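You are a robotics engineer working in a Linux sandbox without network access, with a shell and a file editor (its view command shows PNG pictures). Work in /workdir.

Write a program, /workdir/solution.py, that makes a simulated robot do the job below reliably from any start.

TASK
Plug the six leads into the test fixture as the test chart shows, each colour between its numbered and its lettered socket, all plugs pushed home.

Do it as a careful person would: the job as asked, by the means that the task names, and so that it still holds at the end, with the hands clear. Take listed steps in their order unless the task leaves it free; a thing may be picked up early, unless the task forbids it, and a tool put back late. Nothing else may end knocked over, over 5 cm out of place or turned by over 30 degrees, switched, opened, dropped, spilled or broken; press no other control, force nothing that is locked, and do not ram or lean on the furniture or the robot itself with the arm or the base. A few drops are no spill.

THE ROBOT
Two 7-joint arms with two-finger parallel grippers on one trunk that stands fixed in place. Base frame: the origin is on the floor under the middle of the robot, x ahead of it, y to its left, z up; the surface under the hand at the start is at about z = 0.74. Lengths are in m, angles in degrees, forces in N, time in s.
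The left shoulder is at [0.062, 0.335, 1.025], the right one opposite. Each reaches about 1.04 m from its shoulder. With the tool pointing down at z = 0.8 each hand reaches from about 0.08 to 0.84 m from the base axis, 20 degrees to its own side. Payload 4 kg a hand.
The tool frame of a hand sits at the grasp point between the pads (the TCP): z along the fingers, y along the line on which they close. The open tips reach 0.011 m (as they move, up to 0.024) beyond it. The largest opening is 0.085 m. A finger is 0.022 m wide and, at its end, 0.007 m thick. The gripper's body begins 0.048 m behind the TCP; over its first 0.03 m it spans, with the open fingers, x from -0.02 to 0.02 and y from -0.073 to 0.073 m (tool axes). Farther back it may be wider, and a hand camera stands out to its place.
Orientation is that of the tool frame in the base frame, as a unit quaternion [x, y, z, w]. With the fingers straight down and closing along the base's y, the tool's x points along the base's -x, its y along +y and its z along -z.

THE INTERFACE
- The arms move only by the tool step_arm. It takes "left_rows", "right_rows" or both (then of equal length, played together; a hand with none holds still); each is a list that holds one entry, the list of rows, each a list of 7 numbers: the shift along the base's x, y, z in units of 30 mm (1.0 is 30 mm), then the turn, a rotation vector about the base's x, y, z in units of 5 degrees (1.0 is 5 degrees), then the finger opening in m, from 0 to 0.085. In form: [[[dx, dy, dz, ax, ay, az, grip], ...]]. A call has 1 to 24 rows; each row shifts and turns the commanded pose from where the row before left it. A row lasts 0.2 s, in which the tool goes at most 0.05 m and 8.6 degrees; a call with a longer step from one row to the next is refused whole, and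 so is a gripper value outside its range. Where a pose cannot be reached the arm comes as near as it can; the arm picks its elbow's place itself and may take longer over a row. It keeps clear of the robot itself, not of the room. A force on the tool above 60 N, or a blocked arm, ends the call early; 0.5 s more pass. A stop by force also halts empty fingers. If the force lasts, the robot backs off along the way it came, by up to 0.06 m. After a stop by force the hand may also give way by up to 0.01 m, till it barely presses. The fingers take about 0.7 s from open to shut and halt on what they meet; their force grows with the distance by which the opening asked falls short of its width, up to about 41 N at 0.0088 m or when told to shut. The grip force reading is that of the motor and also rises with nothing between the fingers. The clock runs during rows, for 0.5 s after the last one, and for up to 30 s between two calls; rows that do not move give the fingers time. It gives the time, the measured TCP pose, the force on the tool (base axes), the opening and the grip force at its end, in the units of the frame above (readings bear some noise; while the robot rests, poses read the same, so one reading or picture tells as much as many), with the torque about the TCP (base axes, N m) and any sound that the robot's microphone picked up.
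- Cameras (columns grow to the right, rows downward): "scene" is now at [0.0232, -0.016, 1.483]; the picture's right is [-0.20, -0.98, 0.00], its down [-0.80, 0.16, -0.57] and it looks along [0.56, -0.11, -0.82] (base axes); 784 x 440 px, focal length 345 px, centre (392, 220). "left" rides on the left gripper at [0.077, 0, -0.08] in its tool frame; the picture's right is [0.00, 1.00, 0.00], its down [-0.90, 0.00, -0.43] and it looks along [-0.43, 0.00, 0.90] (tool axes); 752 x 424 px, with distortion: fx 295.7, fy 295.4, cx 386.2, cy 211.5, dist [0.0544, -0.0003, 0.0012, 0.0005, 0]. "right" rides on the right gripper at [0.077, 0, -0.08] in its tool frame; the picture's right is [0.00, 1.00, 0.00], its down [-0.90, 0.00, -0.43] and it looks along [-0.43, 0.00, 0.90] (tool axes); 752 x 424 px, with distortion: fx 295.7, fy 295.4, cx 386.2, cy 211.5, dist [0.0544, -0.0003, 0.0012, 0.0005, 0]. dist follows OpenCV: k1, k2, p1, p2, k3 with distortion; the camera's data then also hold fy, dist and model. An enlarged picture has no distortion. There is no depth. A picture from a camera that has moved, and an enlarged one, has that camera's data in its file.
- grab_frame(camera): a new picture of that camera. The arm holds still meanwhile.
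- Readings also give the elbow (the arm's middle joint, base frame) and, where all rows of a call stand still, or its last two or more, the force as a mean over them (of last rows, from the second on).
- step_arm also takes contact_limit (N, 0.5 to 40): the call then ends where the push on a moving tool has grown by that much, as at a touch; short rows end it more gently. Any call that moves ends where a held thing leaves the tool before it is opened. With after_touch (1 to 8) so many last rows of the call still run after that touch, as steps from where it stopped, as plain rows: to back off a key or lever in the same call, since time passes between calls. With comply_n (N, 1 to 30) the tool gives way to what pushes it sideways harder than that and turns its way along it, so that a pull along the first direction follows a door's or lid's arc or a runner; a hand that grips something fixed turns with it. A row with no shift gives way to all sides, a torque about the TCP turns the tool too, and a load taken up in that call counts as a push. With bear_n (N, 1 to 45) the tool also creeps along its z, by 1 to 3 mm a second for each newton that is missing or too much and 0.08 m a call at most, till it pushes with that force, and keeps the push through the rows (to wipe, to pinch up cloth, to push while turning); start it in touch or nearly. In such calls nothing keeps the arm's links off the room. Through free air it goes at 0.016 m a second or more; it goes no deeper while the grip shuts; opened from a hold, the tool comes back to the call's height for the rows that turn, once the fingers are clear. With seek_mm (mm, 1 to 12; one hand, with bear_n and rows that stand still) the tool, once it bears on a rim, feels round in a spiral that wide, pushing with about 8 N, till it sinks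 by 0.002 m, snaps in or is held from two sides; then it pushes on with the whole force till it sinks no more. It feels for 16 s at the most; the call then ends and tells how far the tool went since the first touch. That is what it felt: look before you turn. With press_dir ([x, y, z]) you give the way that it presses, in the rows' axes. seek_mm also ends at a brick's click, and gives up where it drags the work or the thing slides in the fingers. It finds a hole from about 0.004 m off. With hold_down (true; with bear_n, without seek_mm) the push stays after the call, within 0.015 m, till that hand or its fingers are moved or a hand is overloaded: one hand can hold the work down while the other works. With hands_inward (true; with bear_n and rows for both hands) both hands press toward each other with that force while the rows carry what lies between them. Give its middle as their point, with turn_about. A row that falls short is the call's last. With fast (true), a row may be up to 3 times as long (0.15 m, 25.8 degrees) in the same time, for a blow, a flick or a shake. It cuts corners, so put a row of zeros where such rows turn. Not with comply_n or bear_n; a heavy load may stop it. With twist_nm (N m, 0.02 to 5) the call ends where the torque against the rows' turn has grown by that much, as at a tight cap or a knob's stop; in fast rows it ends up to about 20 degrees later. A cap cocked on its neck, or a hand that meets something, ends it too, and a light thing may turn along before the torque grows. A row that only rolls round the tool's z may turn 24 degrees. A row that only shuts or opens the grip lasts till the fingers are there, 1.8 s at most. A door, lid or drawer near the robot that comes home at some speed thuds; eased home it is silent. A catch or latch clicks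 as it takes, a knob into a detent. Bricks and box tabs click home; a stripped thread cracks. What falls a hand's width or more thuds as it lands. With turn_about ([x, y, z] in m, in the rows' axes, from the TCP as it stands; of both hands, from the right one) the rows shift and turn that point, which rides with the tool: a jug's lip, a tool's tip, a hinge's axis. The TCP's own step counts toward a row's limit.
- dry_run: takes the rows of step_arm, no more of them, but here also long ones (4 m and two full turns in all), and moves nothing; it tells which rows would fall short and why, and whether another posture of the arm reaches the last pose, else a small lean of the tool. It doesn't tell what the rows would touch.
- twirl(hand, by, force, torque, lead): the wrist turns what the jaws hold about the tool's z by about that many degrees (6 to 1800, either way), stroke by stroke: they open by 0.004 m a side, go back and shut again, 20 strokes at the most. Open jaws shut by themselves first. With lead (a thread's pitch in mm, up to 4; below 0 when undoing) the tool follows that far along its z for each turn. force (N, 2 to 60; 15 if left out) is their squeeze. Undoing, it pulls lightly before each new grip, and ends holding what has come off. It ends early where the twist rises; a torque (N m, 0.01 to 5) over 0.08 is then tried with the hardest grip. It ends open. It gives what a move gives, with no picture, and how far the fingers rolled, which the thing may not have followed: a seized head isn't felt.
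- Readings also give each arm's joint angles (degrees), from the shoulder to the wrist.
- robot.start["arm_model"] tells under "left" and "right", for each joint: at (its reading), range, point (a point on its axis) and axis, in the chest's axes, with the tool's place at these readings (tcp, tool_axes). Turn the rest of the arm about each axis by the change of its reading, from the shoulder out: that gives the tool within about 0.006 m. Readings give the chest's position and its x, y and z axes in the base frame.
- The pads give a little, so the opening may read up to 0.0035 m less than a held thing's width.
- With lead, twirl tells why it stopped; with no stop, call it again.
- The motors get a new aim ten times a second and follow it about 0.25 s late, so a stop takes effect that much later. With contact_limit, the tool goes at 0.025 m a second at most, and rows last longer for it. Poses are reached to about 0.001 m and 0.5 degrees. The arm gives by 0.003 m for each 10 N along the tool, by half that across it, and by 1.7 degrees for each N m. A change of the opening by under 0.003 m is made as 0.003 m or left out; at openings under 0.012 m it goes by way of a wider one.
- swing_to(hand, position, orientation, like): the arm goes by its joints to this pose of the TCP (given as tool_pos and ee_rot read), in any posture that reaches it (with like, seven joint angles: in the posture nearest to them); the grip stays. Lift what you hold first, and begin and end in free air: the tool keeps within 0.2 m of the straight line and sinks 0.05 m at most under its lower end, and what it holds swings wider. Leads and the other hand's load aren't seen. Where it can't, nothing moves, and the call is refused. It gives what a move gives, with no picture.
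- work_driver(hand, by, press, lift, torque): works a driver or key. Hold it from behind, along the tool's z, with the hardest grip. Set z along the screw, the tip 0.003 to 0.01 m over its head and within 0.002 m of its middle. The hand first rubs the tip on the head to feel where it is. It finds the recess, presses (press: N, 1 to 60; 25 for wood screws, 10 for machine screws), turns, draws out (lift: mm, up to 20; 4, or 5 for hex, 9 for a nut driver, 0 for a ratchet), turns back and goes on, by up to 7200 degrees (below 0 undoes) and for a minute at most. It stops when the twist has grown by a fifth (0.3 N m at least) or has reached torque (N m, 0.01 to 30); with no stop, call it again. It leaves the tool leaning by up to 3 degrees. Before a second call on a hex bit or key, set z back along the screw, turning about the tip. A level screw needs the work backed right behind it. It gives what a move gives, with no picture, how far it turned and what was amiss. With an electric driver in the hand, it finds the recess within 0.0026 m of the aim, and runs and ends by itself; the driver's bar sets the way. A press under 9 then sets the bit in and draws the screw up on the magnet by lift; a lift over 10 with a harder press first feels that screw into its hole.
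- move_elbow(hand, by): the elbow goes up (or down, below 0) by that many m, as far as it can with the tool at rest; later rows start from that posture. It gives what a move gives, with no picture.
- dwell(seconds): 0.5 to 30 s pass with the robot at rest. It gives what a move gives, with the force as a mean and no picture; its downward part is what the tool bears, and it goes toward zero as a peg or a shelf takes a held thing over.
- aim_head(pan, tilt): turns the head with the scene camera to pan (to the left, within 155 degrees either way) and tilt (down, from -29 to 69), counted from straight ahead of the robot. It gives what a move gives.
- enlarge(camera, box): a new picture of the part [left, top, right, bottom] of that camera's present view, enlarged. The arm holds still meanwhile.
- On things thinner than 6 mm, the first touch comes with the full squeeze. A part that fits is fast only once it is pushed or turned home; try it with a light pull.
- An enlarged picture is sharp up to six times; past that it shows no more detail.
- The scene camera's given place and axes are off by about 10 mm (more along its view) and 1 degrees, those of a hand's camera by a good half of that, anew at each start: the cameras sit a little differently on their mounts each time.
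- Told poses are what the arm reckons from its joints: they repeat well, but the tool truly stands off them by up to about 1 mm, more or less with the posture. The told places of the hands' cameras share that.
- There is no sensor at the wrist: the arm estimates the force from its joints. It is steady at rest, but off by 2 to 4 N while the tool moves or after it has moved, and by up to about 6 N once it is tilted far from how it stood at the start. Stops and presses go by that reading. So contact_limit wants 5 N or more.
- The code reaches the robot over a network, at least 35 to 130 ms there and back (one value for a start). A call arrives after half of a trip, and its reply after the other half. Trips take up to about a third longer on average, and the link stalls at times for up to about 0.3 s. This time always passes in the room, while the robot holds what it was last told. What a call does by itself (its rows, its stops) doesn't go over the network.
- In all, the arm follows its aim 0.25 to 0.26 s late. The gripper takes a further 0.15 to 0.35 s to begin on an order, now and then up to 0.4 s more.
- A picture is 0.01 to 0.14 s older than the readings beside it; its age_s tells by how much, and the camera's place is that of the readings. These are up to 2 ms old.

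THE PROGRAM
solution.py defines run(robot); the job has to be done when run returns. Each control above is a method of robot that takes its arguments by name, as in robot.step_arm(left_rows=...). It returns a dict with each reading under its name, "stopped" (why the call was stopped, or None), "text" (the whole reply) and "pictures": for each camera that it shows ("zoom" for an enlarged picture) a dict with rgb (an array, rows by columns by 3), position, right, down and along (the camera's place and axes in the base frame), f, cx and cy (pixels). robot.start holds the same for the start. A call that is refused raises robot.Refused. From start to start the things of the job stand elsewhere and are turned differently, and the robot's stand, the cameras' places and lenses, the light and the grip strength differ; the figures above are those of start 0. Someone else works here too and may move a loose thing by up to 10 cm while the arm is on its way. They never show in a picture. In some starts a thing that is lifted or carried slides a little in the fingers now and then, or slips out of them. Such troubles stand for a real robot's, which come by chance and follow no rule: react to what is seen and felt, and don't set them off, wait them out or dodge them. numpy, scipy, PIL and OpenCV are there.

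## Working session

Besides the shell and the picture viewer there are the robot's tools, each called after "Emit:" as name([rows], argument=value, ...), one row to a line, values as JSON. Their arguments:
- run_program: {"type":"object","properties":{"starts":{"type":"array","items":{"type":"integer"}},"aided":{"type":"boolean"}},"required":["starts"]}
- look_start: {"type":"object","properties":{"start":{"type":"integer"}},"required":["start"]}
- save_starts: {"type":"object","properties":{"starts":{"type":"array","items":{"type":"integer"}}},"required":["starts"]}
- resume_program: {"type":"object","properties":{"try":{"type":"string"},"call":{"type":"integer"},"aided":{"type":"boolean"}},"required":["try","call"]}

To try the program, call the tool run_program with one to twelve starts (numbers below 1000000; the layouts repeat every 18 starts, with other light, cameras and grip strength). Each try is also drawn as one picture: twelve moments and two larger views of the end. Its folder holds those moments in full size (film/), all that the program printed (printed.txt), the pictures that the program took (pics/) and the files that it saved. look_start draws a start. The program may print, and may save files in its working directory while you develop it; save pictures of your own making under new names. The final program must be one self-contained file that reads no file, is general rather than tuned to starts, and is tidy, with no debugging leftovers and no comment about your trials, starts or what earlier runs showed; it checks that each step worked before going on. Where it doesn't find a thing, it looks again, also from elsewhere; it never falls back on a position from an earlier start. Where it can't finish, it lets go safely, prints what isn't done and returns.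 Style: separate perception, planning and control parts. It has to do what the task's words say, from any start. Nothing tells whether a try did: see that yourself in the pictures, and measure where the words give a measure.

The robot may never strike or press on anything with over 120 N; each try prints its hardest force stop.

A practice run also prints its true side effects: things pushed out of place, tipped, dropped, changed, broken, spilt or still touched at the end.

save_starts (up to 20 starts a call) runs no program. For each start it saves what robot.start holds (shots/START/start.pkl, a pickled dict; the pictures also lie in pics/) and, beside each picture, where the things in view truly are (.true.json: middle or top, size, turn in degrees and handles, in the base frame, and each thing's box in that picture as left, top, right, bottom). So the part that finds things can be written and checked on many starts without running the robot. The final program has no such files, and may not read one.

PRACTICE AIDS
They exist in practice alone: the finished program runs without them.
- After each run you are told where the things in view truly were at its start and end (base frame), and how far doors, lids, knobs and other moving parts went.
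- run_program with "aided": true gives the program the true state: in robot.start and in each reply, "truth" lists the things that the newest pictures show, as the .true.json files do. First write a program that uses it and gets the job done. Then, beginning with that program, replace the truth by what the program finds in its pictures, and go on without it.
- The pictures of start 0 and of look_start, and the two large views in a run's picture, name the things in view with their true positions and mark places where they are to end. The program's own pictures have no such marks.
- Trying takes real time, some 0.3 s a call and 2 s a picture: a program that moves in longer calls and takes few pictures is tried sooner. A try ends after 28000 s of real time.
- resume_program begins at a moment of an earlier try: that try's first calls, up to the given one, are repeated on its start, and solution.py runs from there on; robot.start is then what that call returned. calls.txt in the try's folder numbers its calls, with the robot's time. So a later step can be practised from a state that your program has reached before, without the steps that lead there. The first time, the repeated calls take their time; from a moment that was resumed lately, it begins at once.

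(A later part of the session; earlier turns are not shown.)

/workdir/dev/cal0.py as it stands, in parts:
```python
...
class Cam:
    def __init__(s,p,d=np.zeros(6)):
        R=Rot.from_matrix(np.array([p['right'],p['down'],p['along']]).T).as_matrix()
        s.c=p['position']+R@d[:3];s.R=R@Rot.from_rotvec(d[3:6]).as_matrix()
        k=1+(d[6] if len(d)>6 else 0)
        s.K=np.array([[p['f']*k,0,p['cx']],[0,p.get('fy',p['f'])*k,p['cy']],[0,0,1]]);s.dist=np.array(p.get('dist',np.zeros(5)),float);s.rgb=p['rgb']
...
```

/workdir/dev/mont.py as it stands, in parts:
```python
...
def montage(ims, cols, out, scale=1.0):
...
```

View /workdir/dev/m1.png

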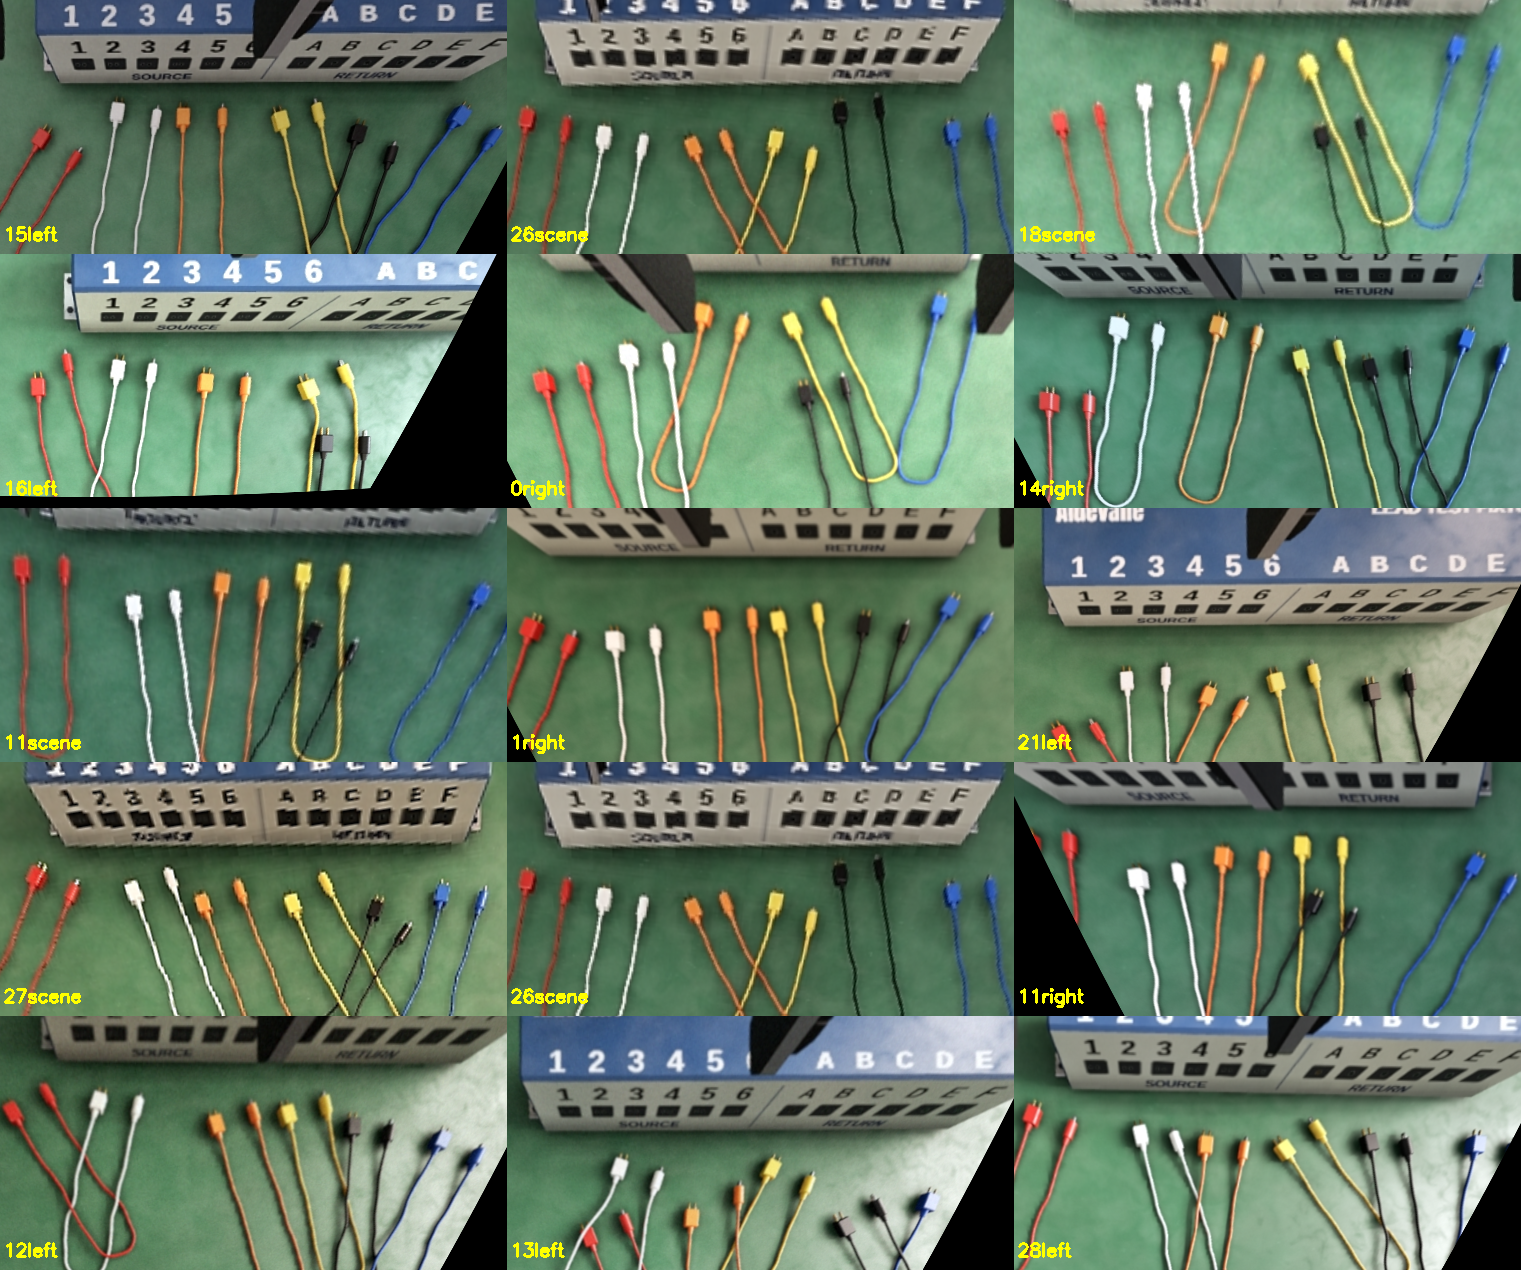

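```bash
cd /workdir; mkdir -p src
cat > src/10_model.py <<'E'
"""Plug the six test leads into the fixture as the test chart shows.

The parts, in order: the sizes of things, perception, planning, control, and the job itself.
Lengths are in m and angles in degrees; points are in the robot's base frame unless said otherwise.
"""
from dataclasses import dataclass, replace
from itertools import product

import cv2
import numpy as np
from scipy import ndimage
from scipy.optimize import least_squares, linear_sum_assignment
from scipy.spatial import cKDTree
from scipy.spatial.transform import Rotation

# ======================================================================================
# Sizes and shapes
# ======================================================================================

COLOURS = ("red", "orange", "yellow", "blue", "white", "black")
TWO_PIN, BARREL = KINDS = ("two-pin", "barrel")
HANDS = ("left", "right")
SIDE = {"left": 1, "right": -1}
UP = np.array([0.0, 0.0, 1.0])

# The fixture's frame: origin amid the row of sockets, x into the face, y to the left.
NUMBERS, LETTERS = "123456", "ABCDEF"
SOCKET_Y = dict(zip(NUMBERS + LETTERS, np.r_[0.265 - 0.045 * np.arange(6), -0.040 - 0.045 * np.arange(6)]))
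PATCHES = np.array([[0.0, 0.9875 * y, -0.0005] for y in SOCKET_Y.values()])  # printed round the sockets
PATCH_SIZE = (0.0296, 0.0254)
SOCKET_HEIGHT = 0.05
FIXTURE_HALF_WIDTH, FIXTURE_DEPTH, FIXTURE_HEIGHT = 0.31, 0.11, 0.11
ROUGH_BENCH_Z = 0.74

# A plug's frame: origin amid its body, x toward the pins.
BODY_HALF_LENGTH, BODY_HALF_HEIGHT = 0.013, 0.0065
BODY_WIDTH = {TWO_PIN: 0.0194, BARREL: 0.013}
PIN_LENGTH = {TWO_PIN: 0.0105, BARREL: 0.0085}
SLEEVE_END = -0.023
CORD_RADIUS, CORD_LENGTH = 0.002, 0.5
SEATED_X = -0.011  # a seated plug's origin, in the fixture's frame

FINGER_TIP = 0.024  # beyond the TCP, at the narrow openings used here
FINGER_HALF_WIDTH, FINGER_THICKNESS = 0.011, 0.007
WIDE_OPEN = 0.085


def axes(yaw=0.0, pitch=0.0, roll=0.0):
    """The axes of a thing that heads `yaw` to the left, with its nose raised by `pitch`."""
    return Rotation.from_euler("ZYX", [yaw, -pitch, roll], degrees=True).as_matrix()


def wrap(angle):
    return (angle + 180.0) % 360.0 - 180.0


def bearing(vector):
    return np.degrees(np.arctan2(vector[1], vector[0]))


@dataclass(frozen=True, eq=False)
class Frame:
    """A place with a heading. For a hand: the middle of its finger tips, which point along -z."""
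    origin: np.ndarray
    yaw: float = 0.0
    pitch: float = 0.0
    roll: float = 0.0

    @classmethod
    def of(cls, origin, matrix, near_yaw=0.0):
        yaw, nose_down, roll = Rotation.from_matrix(matrix).as_euler("ZYX", degrees=True)
        return cls(np.asarray(origin, float), near_yaw + wrap(yaw - near_yaw), -nose_down, roll)

    @property
    def axes(self):
        return axes(self.yaw, self.pitch, self.roll)

    @property
    def angles(self):
        return np.array([self.yaw, self.pitch, self.roll])

    def outer(self, points):
        return self.origin + np.asarray(points, float) @ self.axes.T

    def inner(self, points):
        return (np.asarray(points, float) - self.origin) @ self.axes

    def carry(self, other):
        """The frame `other`, given in this one, as seen from outside."""
        return Frame.of(self.outer(other.origin), self.axes @ other.axes, self.yaw + other.yaw)

    def relate(self, other):
        """The frame `other` as seen from this one."""
        return Frame.of(self.inner(other.origin), self.axes.T @ other.axes)

    def shifted(self, by):
        return replace(self, origin=self.origin + by)


def round_part(*rings, y=0.0):
    """Corner points of a turned part along x, from its (x, radius) rings."""
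    turn = np.linspace(0, 2 * np.pi, 24, endpoint=False)
    return np.vstack([np.c_[np.full(24, x), y + r * np.cos(turn), r * np.sin(turn)] for x, r in rings])


def box_part(xs, ys, zs):
    return np.array(list(product(xs, ys, zs)), float)


def bevelled_body():
    half = np.array([BODY_HALF_LENGTH, BODY_WIDTH[TWO_PIN] / 2, BODY_HALF_HEIGHT])
    insets = [(0, 0.0017, 0.0012), (0.0012, 0, 0.0017), (0.0012, 0.0017, 0)]
    return np.vstack([box_part(*np.outer(half - inset, (-1, 1))) for inset in insets])


BODY = {TWO_PIN: bevelled_body(),
        BARREL: round_part((-0.013, 0.0057), (-0.012, 0.0065), (0.012, 0.0065), (0.013, 0.0057))}
PINS = {TWO_PIN: [round_part((0.013, 0.0014), (0.0235, 0.0014), y=y) for y in (-0.0045, 0.0045)],
        BARREL: [round_part((0.013, 0.0026), (0.0215, 0.0024))]}
SLEEVE = round_part((-0.013, 0.0044), (SLEEVE_END, 0.003))
CORD_STUB = round_part((SLEEVE_END, CORD_RADIUS), (-0.036, CORD_RADIUS))


@dataclass(frozen=True, eq=False)
class Plug:
    colour: str
    kind: str
    frame: Frame
    quality: float = 1.0

    @property
    def name(self):
        return self.colour, self.kind


class Setback(Exception):
    """A step did not work out; the text tells what was seen or felt."""

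E
cat > src/20_camera.py <<'E'

# ======================================================================================
# Perception: pictures
# ======================================================================================

class View:
    """A picture with its camera, corrected for how the camera really sits on its mount."""

    def __init__(self, picture, mount=np.zeros(6), balance=np.ones(3)):
        told = Rotation.from_matrix(np.array([picture[k] for k in ("right", "down", "along")]).T)
        self.picture, self.balance = picture, balance
        self.centre = picture["position"] + told.apply(mount[:3])
        self.axes = (told * Rotation.from_rotvec(mount[3:])).as_matrix()
        self.focal = np.array([picture["f"], picture.get("fy", picture["f"])])
        self.middle = np.array([picture["cx"], picture["cy"]]) - 0.5
        self.size = np.array(picture["rgb"].shape[1::-1])

    @property
    def rgb(self):
        return (self.picture["rgb"] * self.balance).astype(np.float32)

    def project(self, points):
        local = (np.asarray(points, float) - self.centre) @ self.axes
        x, y = (local[..., i] / np.maximum(local[..., 2], 1e-3) for i in (0, 1))
        if "dist" in self.picture:
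            k1, k2, p1, p2, k3 = self.picture["dist"]
            r2 = np.minimum(x * x + y * y, 4.0)
            gain = 1 + r2 * (k1 + r2 * (k2 + r2 * k3))
            x, y = (x * gain + 2 * p1 * x * y + p2 * (r2 + 2 * x * x),
                    y * gain + 2 * p2 * x * y + p1 * (r2 + 2 * y * y))
        return np.stack([x, y], -1) * self.focal + self.middle

    def shows(self, pixels):
        return np.all((pixels >= 0) & (pixels <= self.size - 1), axis=-1)

    def cast(self, points, z):
        """Where the lines of sight through these points meet the level z."""
        sight = np.asarray(points) - self.centre
        return self.centre + sight * (z - self.centre[2]) / sight[..., 2:]


class Sheet:
    """A grid on a frame's xy plane, drawn with x upward and y to the left."""

    def __init__(self, frame, x_range, y_range, step):
        self.frame, self.step = frame, step
        self.corner = np.array([y_range[1], x_range[1]])
        self.shape = tuple(int(round((high - low) / step)) + 1 for low, high in (x_range, y_range))

    def point(self, cells):
        """The place of (column, row)."""
        y, x = np.moveaxis(self.corner - np.asarray(cells) * self.step, -1, 0)
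        return self.frame.outer(np.stack([x, y, np.zeros_like(x)], -1))

    def cell(self, points):
        return (self.corner - self.frame.inner(points)[..., 1::-1]) / self.step

    def points(self):
        return self.point(np.stack(np.meshgrid(np.arange(self.shape[1]), np.arange(self.shape[0])), -1))

    def paint(self, view):
        """The view's picture laid onto the grid, and which cells it covers."""
        pixels = view.project(self.points())
        return look_up(view.rgb, pixels), view.shows(pixels)


def look_up(image, pixels):
    """The image's values at a two-dimensional array of (column, row)."""
    return cv2.remap(image, pixels.astype(np.float32), None, cv2.INTER_LINEAR, borderMode=cv2.BORDER_REPLICATE)


def ramp(value, zero, one):
    return np.clip((value - zero) / (one - zero), 0.0, 1.0)


def blobs(mask):
    """(left, top, width, height, area, column, row) of each connected part of a mask."""
    _, _, stats, middles = cv2.connectedComponentsWithStats(mask.astype(np.uint8))
    return np.c_[stats, middles][1:]


def fill_hulls(shape, outlines):
    """A mask of the convex hulls round several sets of (column, row)."""
    mask = np.zeros(shape, np.uint8)
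    for cells in outlines:
        hull = cv2.convexHull(np.round(np.clip(cells, -4000, 4000) * 16).astype(np.int32))
        cv2.fillConvexPoly(mask, hull, 1, shift=4)
    return mask


def grow(mask, cells):
    return cv2.dilate(mask.astype(np.uint8), cv2.getStructuringElement(cv2.MORPH_ELLIPSE, (2 * cells + 1,) * 2))


# ======================================================================================
# Perception: the fixture, and the cameras' mounts
# ======================================================================================

def bench_frame(fixture, height=0.0):
    return fixture.shifted((height - SOCKET_HEIGHT) * UP)


def find_fixture(view):
    """The fixture's frame to a few cm, from its long blue top; None if that is not in view."""
    sheet = Sheet(Frame((ROUGH_BENCH_Z + FIXTURE_HEIGHT) * UP), (0.3, 1.15), (-0.85, 0.85), 0.005)
    rgb, seen = sheet.paint(view)
    blue = (ramp((rgb[..., 2] - rgb[..., :2].max(-1)) / (rgb[..., 2] + 10), 0.05, 0.2) * seen).astype(np.float32)
    corners = box_part((-FIXTURE_DEPTH / 2, FIXTURE_DEPTH / 2), (-FIXTURE_HALF_WIDTH, FIXTURE_HALF_WIDTH), (0,))
    stencil = Sheet(Frame(np.zeros(3)), (-0.3, 0.3), (-0.36, 0.36), sheet.step)
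    best_score, best = 0.4, None
    for yaw in np.arange(-30.0, 30.5, 1.0):
        top = fill_hulls(stencil.shape, [stencil.cell(corners @ axes(yaw).T)])
        score = cv2.filter2D(blue, -1, (2.0 * top - grow(top, 5)) / top.sum(), borderType=cv2.BORDER_CONSTANT)
        _, peak, _, cell = cv2.minMaxLoc(score)
        if peak > best_score:
            middle = Frame(sheet.point(cell), yaw)
            best_score = peak
            best = Frame(middle.outer([-FIXTURE_DEPTH / 2, 0, SOCKET_HEIGHT - FIXTURE_HEIGHT]), yaw)
    return best


def face_sheet(fixture, heights, step):
    """A grid on the fixture's face, upright."""
    return Sheet(replace(fixture, pitch=90.0), heights, (-0.35, 0.35), step)


def find_patches(view, fixture):
    """{index: pixel} of the dark patches round the sockets, given roughly where the fixture is."""
    sheet = face_sheet(fixture, (-0.06, 0.06), 0.0005)
    rgb, seen = sheet.paint(view)
    grey = cv2.GaussianBlur(rgb.mean(-1), (0, 0), 1.0)
    panel = cv2.morphologyEx(grey, cv2.MORPH_CLOSE, np.ones((1, 101)))
    dark = ndimage.binary_fill_holes(grey < 0.6 * panel)
    dark = cv2.morphologyEx(dark.astype(np.uint8), cv2.MORPH_OPEN, np.ones((13, 13)))
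    cells = []
    for left, top, width, height, area, column, row in blobs(dark):
        sized = np.all(np.abs(np.array([width, height]) * sheet.step / PATCH_SIZE - 1) < 0.22)
        whole = seen[max(int(top) - 3, 0):int(top + height) + 3, max(int(left) - 3, 0):int(left + width) + 3].all()
        if sized and whole and area > 0.85 * width * height:
            cells.append((column, row))
    if len(cells) < 4:
        return {}
    points = sheet.point(cells)
    _, ys, zs = fixture.inner(points).T
    scale, shift = (a.ravel() for a in np.meshgrid(np.arange(0.84, 1.16, 0.005), np.arange(-0.05, 0.05, 0.001)))
    gaps = np.abs((ys.mean() + np.outer(scale, ys - ys.mean()) + shift[:, None])[..., None] - PATCHES[:, 1])
    cost = (np.minimum(gaps.min(-1) / 0.006, 1) ** 2).sum(-1) + (shift / 0.05) ** 2 + ((scale - 1) / 0.2) ** 2
    gaps = gaps[cost.argmin()]
    fitting = (gaps.min(-1) < 0.006) & (np.abs(zs - np.median(zs)) < 0.012)
    return dict(zip(gaps.argmin(-1)[fitting], view.project(points[fitting])))


def calibrate(pictures, fixture, doubt):
    """The mount of the camera that took these pictures, and the fixture's frame as it sees it.

    `doubt` is how far `fixture` may be off in x, y, z and yaw. Also gives the error left, in pixels.
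    """
    spread = np.r_[[0.007] * 3, [0.012] * 3, doubt]

    def unpack(state):
        change = state * spread
        return change[:6], Frame(fixture.origin + change[6:9], fixture.yaw + change[9])

    def errors(state):
        mount, frame = unpack(state)
        return np.concatenate([(View(picture, mount).project(frame.outer(PATCHES[list(found)]))
                                - list(found.values())).ravel() for picture, found in sightings])

    state = np.zeros(10)
    for count in (1, len(pictures), len(pictures)):
        mount, frame = unpack(state)
        sightings = [(picture, find_patches(View(picture, mount), frame)) for picture in pictures[:count]]
        sightings = [(picture, found) for picture, found in sightings if len(found) >= 4]
        if sightings:
            state = least_squares(lambda s: np.r_[errors(s), s], state, loss="soft_l1").x
    if len(sightings) < 0.6 * len(pictures):
        return (*unpack(state), np.inf)
    return (*unpack(state), np.percentile(np.abs(errors(state)), 85))


def colour_balance(view, fixture):
    """Gains for red, green and blue that make the fixture's face grey."""
    sheet = Sheet(replace(fixture, pitch=90.0), (0.02, 0.05), (-0.02, 0.02), 0.001)
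    panel = np.median(sheet.paint(view)[0].reshape(-1, 3), axis=0)
    return panel.mean() / panel

E
cat > src/60_control.py <<'E'

# ======================================================================================
# Control
# ======================================================================================

TOOL_AXES = np.diag([-1.0, 1.0, -1.0])  # the robot's tool frame within a hand's Frame
ROW_SHIFT, ROW_TURN, MOST_ROWS = 0.03, 5.0, 24


def tool_pose(pose):
    """The TCP's place and rotation for a pose of the finger tips."""
    return pose.outer(FINGER_TIP * UP), Rotation.from_matrix(pose.axes @ TOOL_AXES)


def path_rows(start, poses, opening, step, turn):
    """Rows for step_arm that lead through these poses, at most `step` m and `turn` degrees each."""
    path = [start]
    for pose in poses:
        last = path[-1]
        shift, swing = pose.origin - last.origin, pose.angles - last.angles
        count = max(1, int(np.ceil(max(np.linalg.norm(shift) / step, np.linalg.norm(swing) / turn))))
        path += [Frame(last.origin + shift * t, *(last.angles + swing * t)) for t in np.arange(1, count + 1) / count]
    tools = [tool_pose(pose) for pose in path]
    return [np.r_[(p1 - p0) / ROW_SHIFT, (r1 * r0.inv()).as_rotvec(degrees=True) / ROW_TURN, opening].tolist()
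            for (p0, r0), (p1, r1) in zip(tools, tools[1:])]


class Arm:
    """One arm. `aim` is the pose that it was told to take, `pose` the one that it reads."""

    def __init__(self, robot, hand):
        self.robot, self.hand = robot, hand
        self.aim = Frame(np.zeros(3))
        self.read(robot.start)
        self.aim = self.pose
        self.grip = min(self.opening, WIDE_OPEN)

    def read(self, reply):
        matrix = Rotation.from_quat(reply[f"{self.hand}_ee_rot"]).as_matrix() @ TOOL_AXES
        self.pose = Frame.of(reply[f"{self.hand}_tool_pos"] - FINGER_TIP * matrix[:, 2], matrix, self.aim.yaw)
        self.force = np.array(reply.get(f"{self.hand}_mean force", reply[f"{self.hand}_ft_force"]))
        self.opening = reply[f"{self.hand}_opening"]
        self.joints = np.array(reply[f"{self.hand}_joint angles"])
        self.heard = str(reply.get("heard", ""))

    def play(self, rows, **options):
        """Runs rows; False if they were cut short, which leaves the aim where the arm stands."""
        for first in range(0, len(rows), MOST_ROWS):
            reply = self.robot.step_arm(**{f"{self.hand}_rows": [rows[first:first + MOST_ROWS]]}, **options)
            self.read(reply)
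            if reply["stopped"] or "out of reach" in reply["text"]:
                self.aim = self.pose
                return False
        return True

    def try_move(self, *poses, step=0.04, turn=8.0, **options):
        rows = path_rows(self.aim, poses, self.grip, step, turn)
        self.aim = poses[-1]
        return self.play(rows, **options)

    def move(self, *poses, within=0.003, **pace):
        """Moves through free air, and makes sure of arriving."""
        arrived = self.try_move(*poses, **pace)
        if arrived and self.distance_to(poses[-1]) > within:
            self.aim = self.pose
            arrived = self.try_move(poses[-1], step=0.01)
        if self.distance_to(poses[-1]) > max(2 * within, 0.004):
            raise Setback(f"the {self.hand} hand did not get where it was sent")

    def distance_to(self, pose):
        """How far off a pose the hand is, counting a degree as 1 mm."""
        return max(np.linalg.norm(self.pose.origin - pose.origin), np.abs(self.pose.angles - pose.angles).max() / 1000)

    def can_follow(self, *poses):
        rows = path_rows(self.aim, poses, self.grip, 0.25, 45.0)
        if len(rows) > MOST_ROWS:
            return False
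        return "fall short" not in self.robot.dry_run(**{f"{self.hand}_rows": [rows]})["text"]

    def hold_still(self, rows=2, **options):
        return self.play([[0.0] * 6 + [self.grip]] * rows, **options)

    def set_grip(self, opening):
        self.grip = float(opening)
        self.hold_still()

    def swing(self, pose, posture):
        """Goes to a pose by the joints, ending in the posture nearest to the one given."""
        place, rotation = tool_pose(pose)
        reply = self.robot.swing_to(hand=self.hand, position=place.tolist(),
                                    orientation=rotation.as_quat().tolist(), like=list(posture))
        self.aim = pose
        self.read(reply)
        self.aim = self.pose


class Camera:
    """Takes pictures with one camera and applies what is known about its mount and colour cast."""

    def __init__(self, robot, name, arm=None):
        self.robot, self.name, self.arm = robot, name, arm
        self.mount, self.balance = np.zeros(6), np.ones(3)
        self.whole = robot.start["pictures"][name]
        self.pose_at_whole = arm and arm.pose

    def look(self):
        self.whole = self.robot.grab_frame(camera=self.name)["pictures"][self.name]
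        self.pose_at_whole = self.arm and self.arm.pose
        return View(self.whole, self.mount, self.balance)

    def look_at(self, points):
        """An enlarged view that holds these points."""
        if self.arm:
            points = self.pose_at_whole.outer(self.arm.pose.inner(points))
        whole = View(self.whole, self.mount)
        pixels = whole.project(points)
        low = np.clip(pixels.min(0), 0, whole.size - 40)
        high = np.clip(pixels.max(0), low + 40, whole.size)
        reply = self.robot.enlarge(camera=self.name, box=[int(v) for v in (*low, *high)])
        return View(reply["pictures"]["zoom"], self.mount, self.balance)

    def turn_to(self, point):
        """Turns the head toward a point and looks."""
        sight = point - self.whole["position"]
        tilt = np.degrees(np.arctan2(-sight[2], np.hypot(*sight[:2])))
        self.robot.aim_head(pan=float(bearing(sight)), tilt=float(np.clip(tilt, 0, 68)))
        return self.look()

E
cat > dev/t_fix.py <<'E'
import pickle,sys,glob,time
exec(''.join(open(f).read() for f in sorted(glob.glob('src/[1-5]*.py'))))
sys.path.insert(0,'dev');from mont import montage
np.set_printoptions(precision=3,suppress=True,linewidth=150)
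ims=[]
for s in range(0,36):
    st=pickle.load(open(f'shots/{s}/start.pkl','rb'));p=st['pictures']['scene'];t=time.time()
    fx=find_fixture(View(p))
    if fx is None: print(s,None);continue
    m,f2,e=calibrate([p],fx,[0.03,0.03,0.002,3])
    print(s,round(p['f']),round(st['pictures']['left']['f']),fx.origin,fx.yaw,len(find_patches(View(p,m),f2)),f2.origin-fx.origin,round(f2.yaw,1),round(e,2),round(time.time()-t,1))
    if s in(1,2,5,16):
        ims.append(Sheet(bench_frame(f2,0.11),(-0.05,0.15),(-0.35,0.35),0.001).paint(View(p,m))[0][...,::-1].astype(np.uint8))
        ims[-1][50::110,::4]=255
montage(ims,2,'dev/m1.png')
D={d['tag']:d for d in pickle.load(open('runs/003_start0/data.pkl','rb'))}
for d in ([0,0,0],[0.02,0.02,0],[-0.02,-0.025,0]):
    m,f,e=calibrate([D[f'cal{i}']['pic'] for i in (6,0,1,2,4,5,7)],Frame(np.array([0.7238,-0.1115,0.79])+d,1.5),[0.03,0.03,0.002,3]);print(m*1000,f.origin*1000,f.yaw,e)
E
python3 dev/t_fix.py
```

```text
0 345 296 [ 0.73  -0.105  0.79 ] 0.0 10 [-0.009 -0.011  0.   ] -0.0 0.13 0.4
1 322 296 [ 0.68 -0.01  0.79] 0.0 12 [ 0.002 -0.005 -0.   ] -0.4 0.16 0.4
2 267 296 [0.615 0.047 0.79 ] -2.0 12 [-0.005 -0.005  0.   ] -1.4 0.23 0.4
3 344 296 [0.565 0.1   0.79 ] 0.0 12 [ 0.004 -0.007 -0.   ] -0.2 0.06 0.4
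4 274 296 [0.64  0.085 0.79 ] 0.0 12 [ 0.015 -0.034 -0.   ] -0.1 0.17 0.4
5 306 296 [ 0.69  -0.013  0.79 ] -2.0 12 [-0.016 -0.005  0.   ] -1.2 0.23 0.4
6 322 296 [ 0.63  -0.035  0.79 ] 0.0 12 [ 0.011 -0.009 -0.   ] 0.1 0.1 0.4
7 276 296 [0.715 0.01  0.79 ] 0.0 11 [ 0.007 -0.022 -0.   ] 0.5 0.13 0.4
8 329 296 [ 0.615 -0.131  0.79 ] 1.0 12 [0.001 0.006 0.   ] 1.0 0.17 0.4
9 301 296 [0.605 0.105 0.79 ] 0.0 9 [ 0.026 -0.006 -0.   ] 0.1 0.25 0.4
10 344 296 [ 0.63  -0.055  0.79 ] 0.0 12 [-0.007 -0.     0.   ] -0.1 0.08 0.4
11 300 296 [ 0.71 -0.14  0.79] 0.0 10 [-0.031  0.019  0.001] -0.9 0.22 0.4
12 358 296 [0.65  0.015 0.79 ] 0.0 12 [ 0.024 -0.012 -0.   ] 0.1 0.15 0.4
13 306 296 [ 0.585 -0.025  0.79 ] 0.0 12 [-0.01   0.004  0.   ] 0.1 0.16 0.4
14 268 296 [ 0.695 -0.015  0.79 ] 0.0 12 [-0.018 -0.001  0.   ] -0.4 0.14 0.4
15 364 296 [ 0.615 -0.07   0.79 ] 0.0 12 [-0.004  0.003  0.   ] -0.8 0.1 0.4
16 310 296 [0.64  0.104 0.79 ] 1.0 12 [-0.018 -0.005  0.   ] 1.1 0.13 0.4
17 292 296 [0.61  0.055 0.79 ] 0.0 12 [ 0.001 -0.007 -0.   ] -0.0 0.12 0.4
18 280 296 [ 0.725 -0.11   0.79 ] 0.0 12 [-0.002 -0.004  0.   ] -0.3 0.09 0.4
19 282 296 [0.65 0.02 0.79] 0.0 12 [ 0.026 -0.014 -0.   ] -0.3 0.26 0.4
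20 351 296 [0.62  0.035 0.79 ] 0.0 12 [-0.003  0.002  0.   ] -0.0 0.1 0.4
21 275 296 [0.59 0.08 0.79] 0.0 12 [ 0.002  0.    -0.   ] 0.5 0.12 0.4
22 298 296 [0.605 0.045 0.79 ] 0.0 12 [ 0.02  -0.006 -0.   ] 0.5 0.11 0.4
23 265 296 [ 0.67 -0.02  0.79] 0.0 12 [ 0.001 -0.001  0.   ] -0.6 0.09 0.4
24 263 296 [ 0.63 -0.05  0.79] 0.0 12 [0.001 0.003 0.   ] -0.3 0.16 0.4
25 292 296 [0.73 0.01 0.79] 0.0 8 [ 0.008 -0.003 -0.   ] 0.3 0.11 0.4
26 312 296 [ 0.615 -0.075  0.79 ] 0.0 12 [ 0.016 -0.013 -0.   ] 0.5 0.11 0.4
27 315 296 [0.615 0.085 0.79 ] 0.0 12 [ 0.022 -0.005 -0.   ] 0.3 0.17 0.4
28 352 296 [ 0.6   -0.045  0.79 ] 0.0 12 [ 0.02  -0.004 -0.   ] 0.3 0.2 0.4
29 320 296 [ 0.68 -0.12  0.79] 0.0 12 [-0.009  0.005  0.   ] 0.1 0.11 0.4
30 272 296 [0.655 0.001 0.79 ] -1.0 9 [ 0.02  -0.013 -0.   ] -0.8 0.25 0.4
31 287 296 [ 0.585 -0.036  0.79 ] 1.0 12 [-0.016  0.005  0.001] 0.4 0.25 0.4
32 320 296 [ 0.675 -0.025  0.79 ] 0.0 12 [-0.008 -0.002  0.   ] -0.3 0.11 0.4
33 275 296 [ 0.615 -0.059  0.79 ] -1.0 12 [-0.001  0.001  0.   ] -0.8 0.24 0.4
34 272 296 [0.62 0.09 0.79] 0.0 12 [ 0.005 -0.001 -0.   ] -0.0 0.1 0.4
35 320 296 [0.6   0.056 0.79 ] -1.0 12 [ 0.011 -0.006 -0.   ] 0.1 0.12 0.4
[ 5.252 -4.766 11.125  0.432 -2.3    4.42 ] [ 723.778 -111.657  789.787] -0.17462504394684863 0.39606837215251417
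[ 5.253 -4.736 11.115  0.543 -2.329  4.342] [ 723.758 -111.652  789.799] -0.17472711696992227 0.45808932290566406
[ 5.261 -4.755 11.108  0.51  -2.315  4.388] [ 723.756 -111.645  789.788] -0.17606632085799867 0.43107766363719974
```

View /workdir/dev/m1.png

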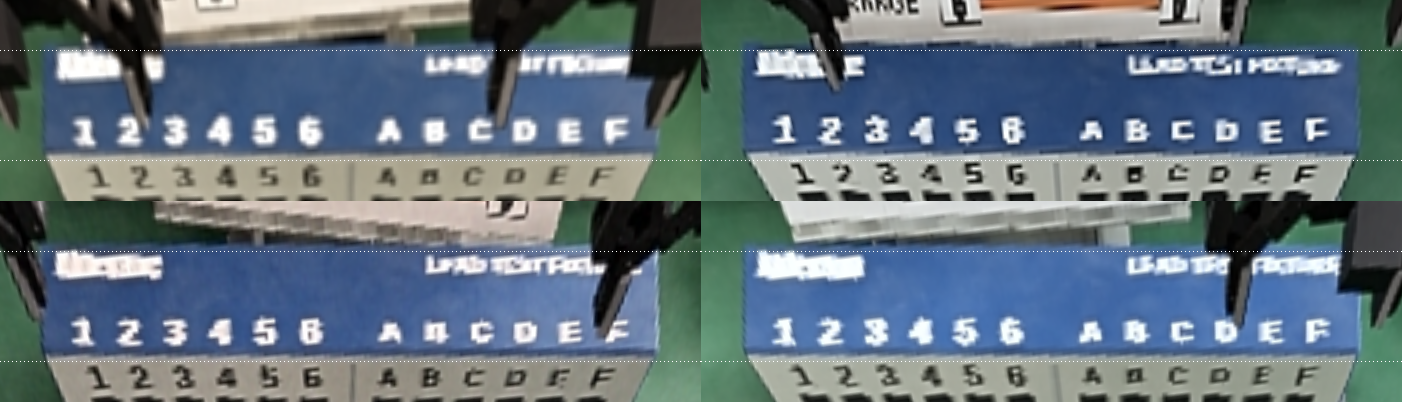

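```bash
cd /workdir; sed -i 's/0.31, 0.11, 0.11$/0.31, 0.11, 0.115/' src/10_model.py
cat > src/50_plan.py <<'E'

# ======================================================================================
# Planning: where the arms can go
# ======================================================================================

CAMERA_PLACE = np.array([-0.078, 0.0, 0.103])  # a hand's camera, in the hand's Frame
CAMERA_SIGHT = np.array([0.43, 0.0, -0.903])
PARK_POSTURE = (-32, 15, 0, 100, 0, 65, 140)


def park_pose(hand):
    return Frame(np.array([0.4, 0.55 * SIDE[hand], 0.98]), 70.0 * SIDE[hand])


class Reach:
    """Which poses one arm can take with its elbow up.

    The last joint's stops lie about where the hand heads straight away from the shoulder, so from
    there a hand can turn nearly all the way round to its own side, but only a little to the other.
    """

    def __init__(self, start, hand):
        model = start["arm_model"][hand]
        shoulder, elbow, wrist = np.array(model["point"])[[1, 3, 5]]
        self.hand, self.side = hand, SIDE[hand]
        self.shoulder = start["chest position"] + shoulder
        self.upper, self.lower = np.linalg.norm(elbow - shoulder), np.linalg.norm(wrist - elbow)
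        self.hand_length = np.linalg.norm(model["tcp"] - wrist) + FINGER_TIP

    def span(self, pose):
        return pose.outer(self.hand_length * UP) - self.shoulder

    def wound(self, pose):
        """The same pose, with its yaw counted as this arm would come to it."""
        middle = bearing(self.span(pose)) + 150.0 * self.side
        return replace(pose, yaw=middle + wrap(pose.yaw - middle))

    def allows(self, *poses, spare=0.008):
        return all(self.allows_one(pose, spare) for pose in poses)

    def allows_one(self, pose, spare):
        span = self.span(pose)
        length = np.linalg.norm(span)
        if not 0.3 < length < self.upper + self.lower - spare or span[0] < 0.14:
            return False
        bend = np.degrees(np.arccos((length ** 2 + self.lower ** 2 - self.upper ** 2) / (2 * length * self.lower)))
        turn = pose.yaw - bearing(span)
        turn += wrap(-bearing(span @ pose.axes) - turn)
        return 8.0 - 0.6 * min(bend, 60.0) <= self.side * turn <= 335.0


def looking_pose(target, distance, yaw, pitch, roll=0.0):
    """The hand pose whose camera looks straight at a target."""
    return Frame(target - axes(yaw, pitch, roll) @ (CAMERA_PLACE + distance * CAMERA_SIGHT), yaw, pitch, roll)


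def calibration_poses(reach, fixture):
    """Poses that show the sockets with the hand turned in many ways."""
    poses = []
    for distance, yaw, pitch, roll in [(0.27, 0, 45, 0), (0.22, 35, 35, 0), (0.21, 15, 25, 20), (0.23, 5, 12, 0),
                                       (0.21, 0, 25, -20), (0.22, -25, 35, 0), (0.19, 0, 42, 0)]:
        choices = (looking_pose(fixture.outer([0, reach.side * y, 0]), distance,
                                fixture.yaw + reach.side * yaw, pitch, reach.side * roll)
                   for y in np.arange(0.04, 0.25, 0.02))
        poses += [pose for pose in choices if reach.allows(pose)][:1]
    return poses


def close_look_poses(reach, fixture, target):
    """Poses that show a place on the bench from steeply above and from behind it on both sides."""
    poses = []
    for offset, pitch in [((-0.05, 0.0, 0.24), 3.0), ((-0.11, 0.06, 0.19), 10.0), ((-0.11, -0.06, 0.19), 10.0)]:
        for back, yaw in product(np.arange(0.0, 0.13, 0.02), (10.0, 30.0)):
            yaw = fixture.yaw + reach.side * yaw
            camera = target + fixture.axes @ (np.array(offset) + back * np.array([-0.7, 0.7 * reach.side, 0.0]))
            pose = Frame(camera - axes(yaw, pitch + 100 * back) @ CAMERA_PLACE, yaw, pitch + 100 * back)
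            if reach.allows(pose):
                poses.append(pose)
                break
    return poses

E
cat > src/70_job.py <<'E'

# ======================================================================================
# The job
# ======================================================================================

class Job:
    def __init__(self, robot):
        self.robot = robot
        self.arms = {hand: Arm(robot, hand) for hand in HANDS}
        self.reach = {hand: Reach(robot.start, hand) for hand in HANDS}
        self.cameras = {hand: Camera(robot, hand, self.arms[hand]) for hand in HANDS}
        self.head = Camera(robot, "scene")
        self.fixture = None
        self.fixture_for = {}

    def park(self, hand):
        self.arms[hand].swing(park_pose(hand), PARK_POSTURE)

    def locate_fixture(self):
        """Finds the fixture with the head camera and takes that camera's bearings on it."""
        for y in (0.0, 0.3, -0.3):
            rough = self.fixture or find_fixture(self.head.turn_to(np.array([0.6, y, ROUGH_BENCH_Z])))
            if rough is None:
                continue
            self.head.turn_to(rough.outer([-0.1, y / 3, 0]))
            view = self.head.look_at(rough.outer(box_part((0,), (-0.38, 0.38), (-0.06, 0.06))))
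            doubt = [0.0005, 0.0005, 0.0005, 0.1] if self.fixture else [0.03, 0.03, 0.003, 3.0]
            mount, fixture, error = calibrate([view.picture], rough, doubt)
            if error < 1.5:
                self.head.mount, self.fixture = mount, fixture
                self.head.balance = colour_balance(View(view.picture, mount), fixture)
                return
        raise Setback("the test fixture was not found")

    def calibrate_hand(self, hand):
        arm, camera = self.arms[hand], self.cameras[hand]
        fixture = self.fixture
        for _ in range(2):
            pictures = []
            for pose in calibration_poses(self.reach[hand], fixture):
                arm.try_move(pose)
                arm.hold_still(1)
                pictures.append(camera.look().picture)
            mount, found, error = calibrate(pictures, fixture, [0.015, 0.015, 0.003, 1.5])
            if error < 1.5:
                camera.mount, self.fixture_for[hand] = mount, found
                camera.balance = colour_balance(View(pictures[0], mount), found)
                return
            fixture = fixture.shifted(np.array([-0.02, 0.0, 0.01]))
        raise Setback(f"the {hand} camera does not make out the sockets")

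E
cat > dev/hook.py <<'E'

# ---- development recorder
import pickle as _pickle, dataclasses as _dc, time as _time, traceback as _tb
np.set_printoptions(precision=4, suppress=True, linewidth=200)
_S = dict(n=0, calls=0, clock=0.0, truth=None)
def log(*a): print(f"[{_S['calls']} {_S['clock']:.0f}s]", *a, file=open('log.txt', 'a'))
def _plain(o):
    if isinstance(o, dict):
        return {k: _plain(v) for k, v in o.items() if k != 'rgb'}
    if isinstance(o, (list, tuple, set)): return type(o)(_plain(v) for v in o)
    if type(o).__name__ == 'View': return {'__c': 'View', **_plain({k: v for k, v in vars(o).items() if k in ('picture','balance','centre','axes','focal','middle','size')})}
    if isinstance(o, np.ndarray) and o.size > 3000000: return None
    if type(o).__name__ in globals() and hasattr(o, '__dict__'): return {'__c': type(o).__name__, **_plain(vars(o))}
    if callable(o): return None
    return o
def record(name, *o):
    with open('rec.pkl', 'ab') as f: _pickle.dump((name, _S['calls'], _plain(o), _S['truth']), f)
def _watch(name, say=None):
    if name not in globals(): return
    fn = globals()[name]
    def g(*a, **k):
        t = _time.time()
        try: r = fn(*a, **k)
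        except Exception as e:
            record(name, a, k, None); log(name, 'raised', repr(e)); raise
        record(name, a, k, r)
        if say: log(name, say(a, r), f'({_time.time() - t:.1f}s)')
        return r
    globals()[name] = g
class _Spy:
    def __init__(s, r): s._r = r; s.start = r.start; s.Refused = r.Refused
    def __getattr__(s, n):
        def f(**k):
            try: rep = getattr(s._r, n)(**k)
            except s.Refused as e:
                log('REFUSED', n, e); raise
            _S['calls'] += 1; _S['clock'] = rep.get('clock', _S['clock']); _S['truth'] = rep.get('truth', _S['truth'])
            for p in rep['pictures'].values(): p['n'] = _S['n']; _S['n'] += 1
            x = [l for l in rep['text'].split('\n') if not l.startswith(('left_', 'right_', 'chest', 'head ', 'clock', 'left joints', 'right joints', 'taken', 'every row')) and 'times; it' not in l]
            if x: log('  ', n, ' | '.join(x).replace('; the commanded pose is now the measured one', '')[:260])
            return rep
        return f
def _f(fr): return 'None' if fr is None else f"({fr.origin[0]*1000:.1f} {fr.origin[1]*1000:.1f} {fr.origin[2]*1000:.1f} | {fr.yaw:.1f} {fr.pitch:.1f} {fr.roll:.1f})"
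def _p(p): return 'None' if p is None else f"{p.colour} {p.kind} {_f(p.frame)} q{p.quality:.2f}"
_watch('calibrate', lambda a, r: f"mount {np.round(r[0]*1000,1)} {_f(r[1])} err {r[2]:.2f} n {len(a[0])}")
E
cat > dev/hook2.py <<'E'
_run = run
def run(robot):
    t = _time.time()
    try: _run(_Spy(robot))
    except Exception:
        log(_tb.format_exc()); raise
    log('real', round(_time.time() - t))
E
cat > dev/load.py <<'E'
import pickle,sys,glob,time,os
exec(''.join(open(f).read() for f in sorted(glob.glob('/workdir/src/*.py'))))
sys.path.insert(0,'/workdir/dev');from mont import montage
np.set_printoptions(precision=4,suppress=True,linewidth=170)
def _f(fr): return 'None' if fr is None else f"({fr.origin[0]*1000:.1f} {fr.origin[1]*1000:.1f} {fr.origin[2]*1000:.1f} | {fr.yaw:.1f} {fr.pitch:.1f} {fr.roll:.1f})"
fmt=_f
def fp(p): return 'None' if p is None else f"{p.colour} {p.kind} {_f(p.frame)} q{p.quality:.2f}"
class Pic(dict):
    def __missing__(s,k):
        if k!='rgb':raise KeyError(k)
        s['rgb']=cv2.imread(s['file'])[...,::-1].copy();return s['rgb']
def rundir(r): return glob.glob(f'/workdir/runs/{int(r):03d}_*')[0]
def recs(r,name=None):
    d=rundir(r);files=sorted((f for f in glob.glob(d+'/pics/*.png') if not os.path.basename(f).startswith('000')),key=lambda f:int(os.path.basename(f).split('_')[0]))
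    def un(o):
        if isinstance(o,dict):
            if '__c' in o:
                x=object.__new__(globals()[o['__c']]);x.__dict__.update({k:un(v) for k,v in o.items() if k!='__c'});return x
            if 'along' in o and 'n' in o: return Pic(o,file=files[o['n']] if o['n']<len(files) else None)
            return {k:un(v) for k,v in o.items()}
        if isinstance(o,(list,tuple,set)):return type(o)(un(v) for v in o)
        return o
    with open(d+'/rec.pkl','rb') as f:
        while True:
            try:n,c,o,t=pickle.load(f)
            except EOFError:return
            if name is None or n==name or n in name.split(','): yield n,c,un(o),{x['name']:x for x in t or []}
def bgr(a): return np.clip(a,0,255).astype(np.uint8)[...,::-1].copy()
def label(i,t): cv2.putText(i,str(t),(3,15),0,0.5,(0,0,0),3);cv2.putText(i,str(t),(3,15),0,0.5,(0,255,255),1);return i
E
cat > dev/collect.py <<'E'
def run(robot):
    j=Job(robot)
    for h in HANDS:
        j.park(h);log(h,j.arms[h].joints,_f(j.arms[h].pose))
    j.locate_fixture()
    for h in HANDS:
        j.calibrate_hand(h);log(j.cameras[h].balance,j.arms[h].joints);j.arms[h].move(park_pose(h));log(j.arms[h].joints)
    a,b=j.fixture_for.values();j.fixture=Frame((a.origin+b.origin)/2,(a.yaw+b.yaw)/2)
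    j.locate_fixture();fx=j.fixture;log(j.head.balance)
    record('survey',fx,[j.head.look_at(bench_frame(fx).outer(box_part((-0.42,0.0),ys,(0,)))) for ys in((-0.02,0.52),(-0.52,0.02))])
    j.head.look();T={t['name']:t for t in _S['truth']}
    v=j.head.turn_to(fx.outer([0.22,0,0.2]))
    record('chart',fx,v,j.head.look_at(fx.outer(box_part((0.22,),(-0.38,0.38),(0.0,0.42)))))
    for h,names in [('left',['red two-pin plug','white two-pin plug','white barrel plug','orange barrel plug']),('right',['yellow two-pin plug','black two-pin plug','black barrel plug'])]:
        arm=j.arms[h]
        for n in names:
            P=np.array(T[n]['centre']);views=[]
            for pose in close_look_poses(j.reach[h],fx,P):
                arm.move(pose);views.append(j.cameras[h].look_at(P+box_part((-0.055,0.055),(-0.06,0.06),(0,))))
            record('close',j.fixture_for[h],views,n,T[n])
        arm.move(park_pose(h))
E
cat src/*.py dev/hook.py dev/collect.py dev/hook2.py > solution.py
```

```text
(no output)
```

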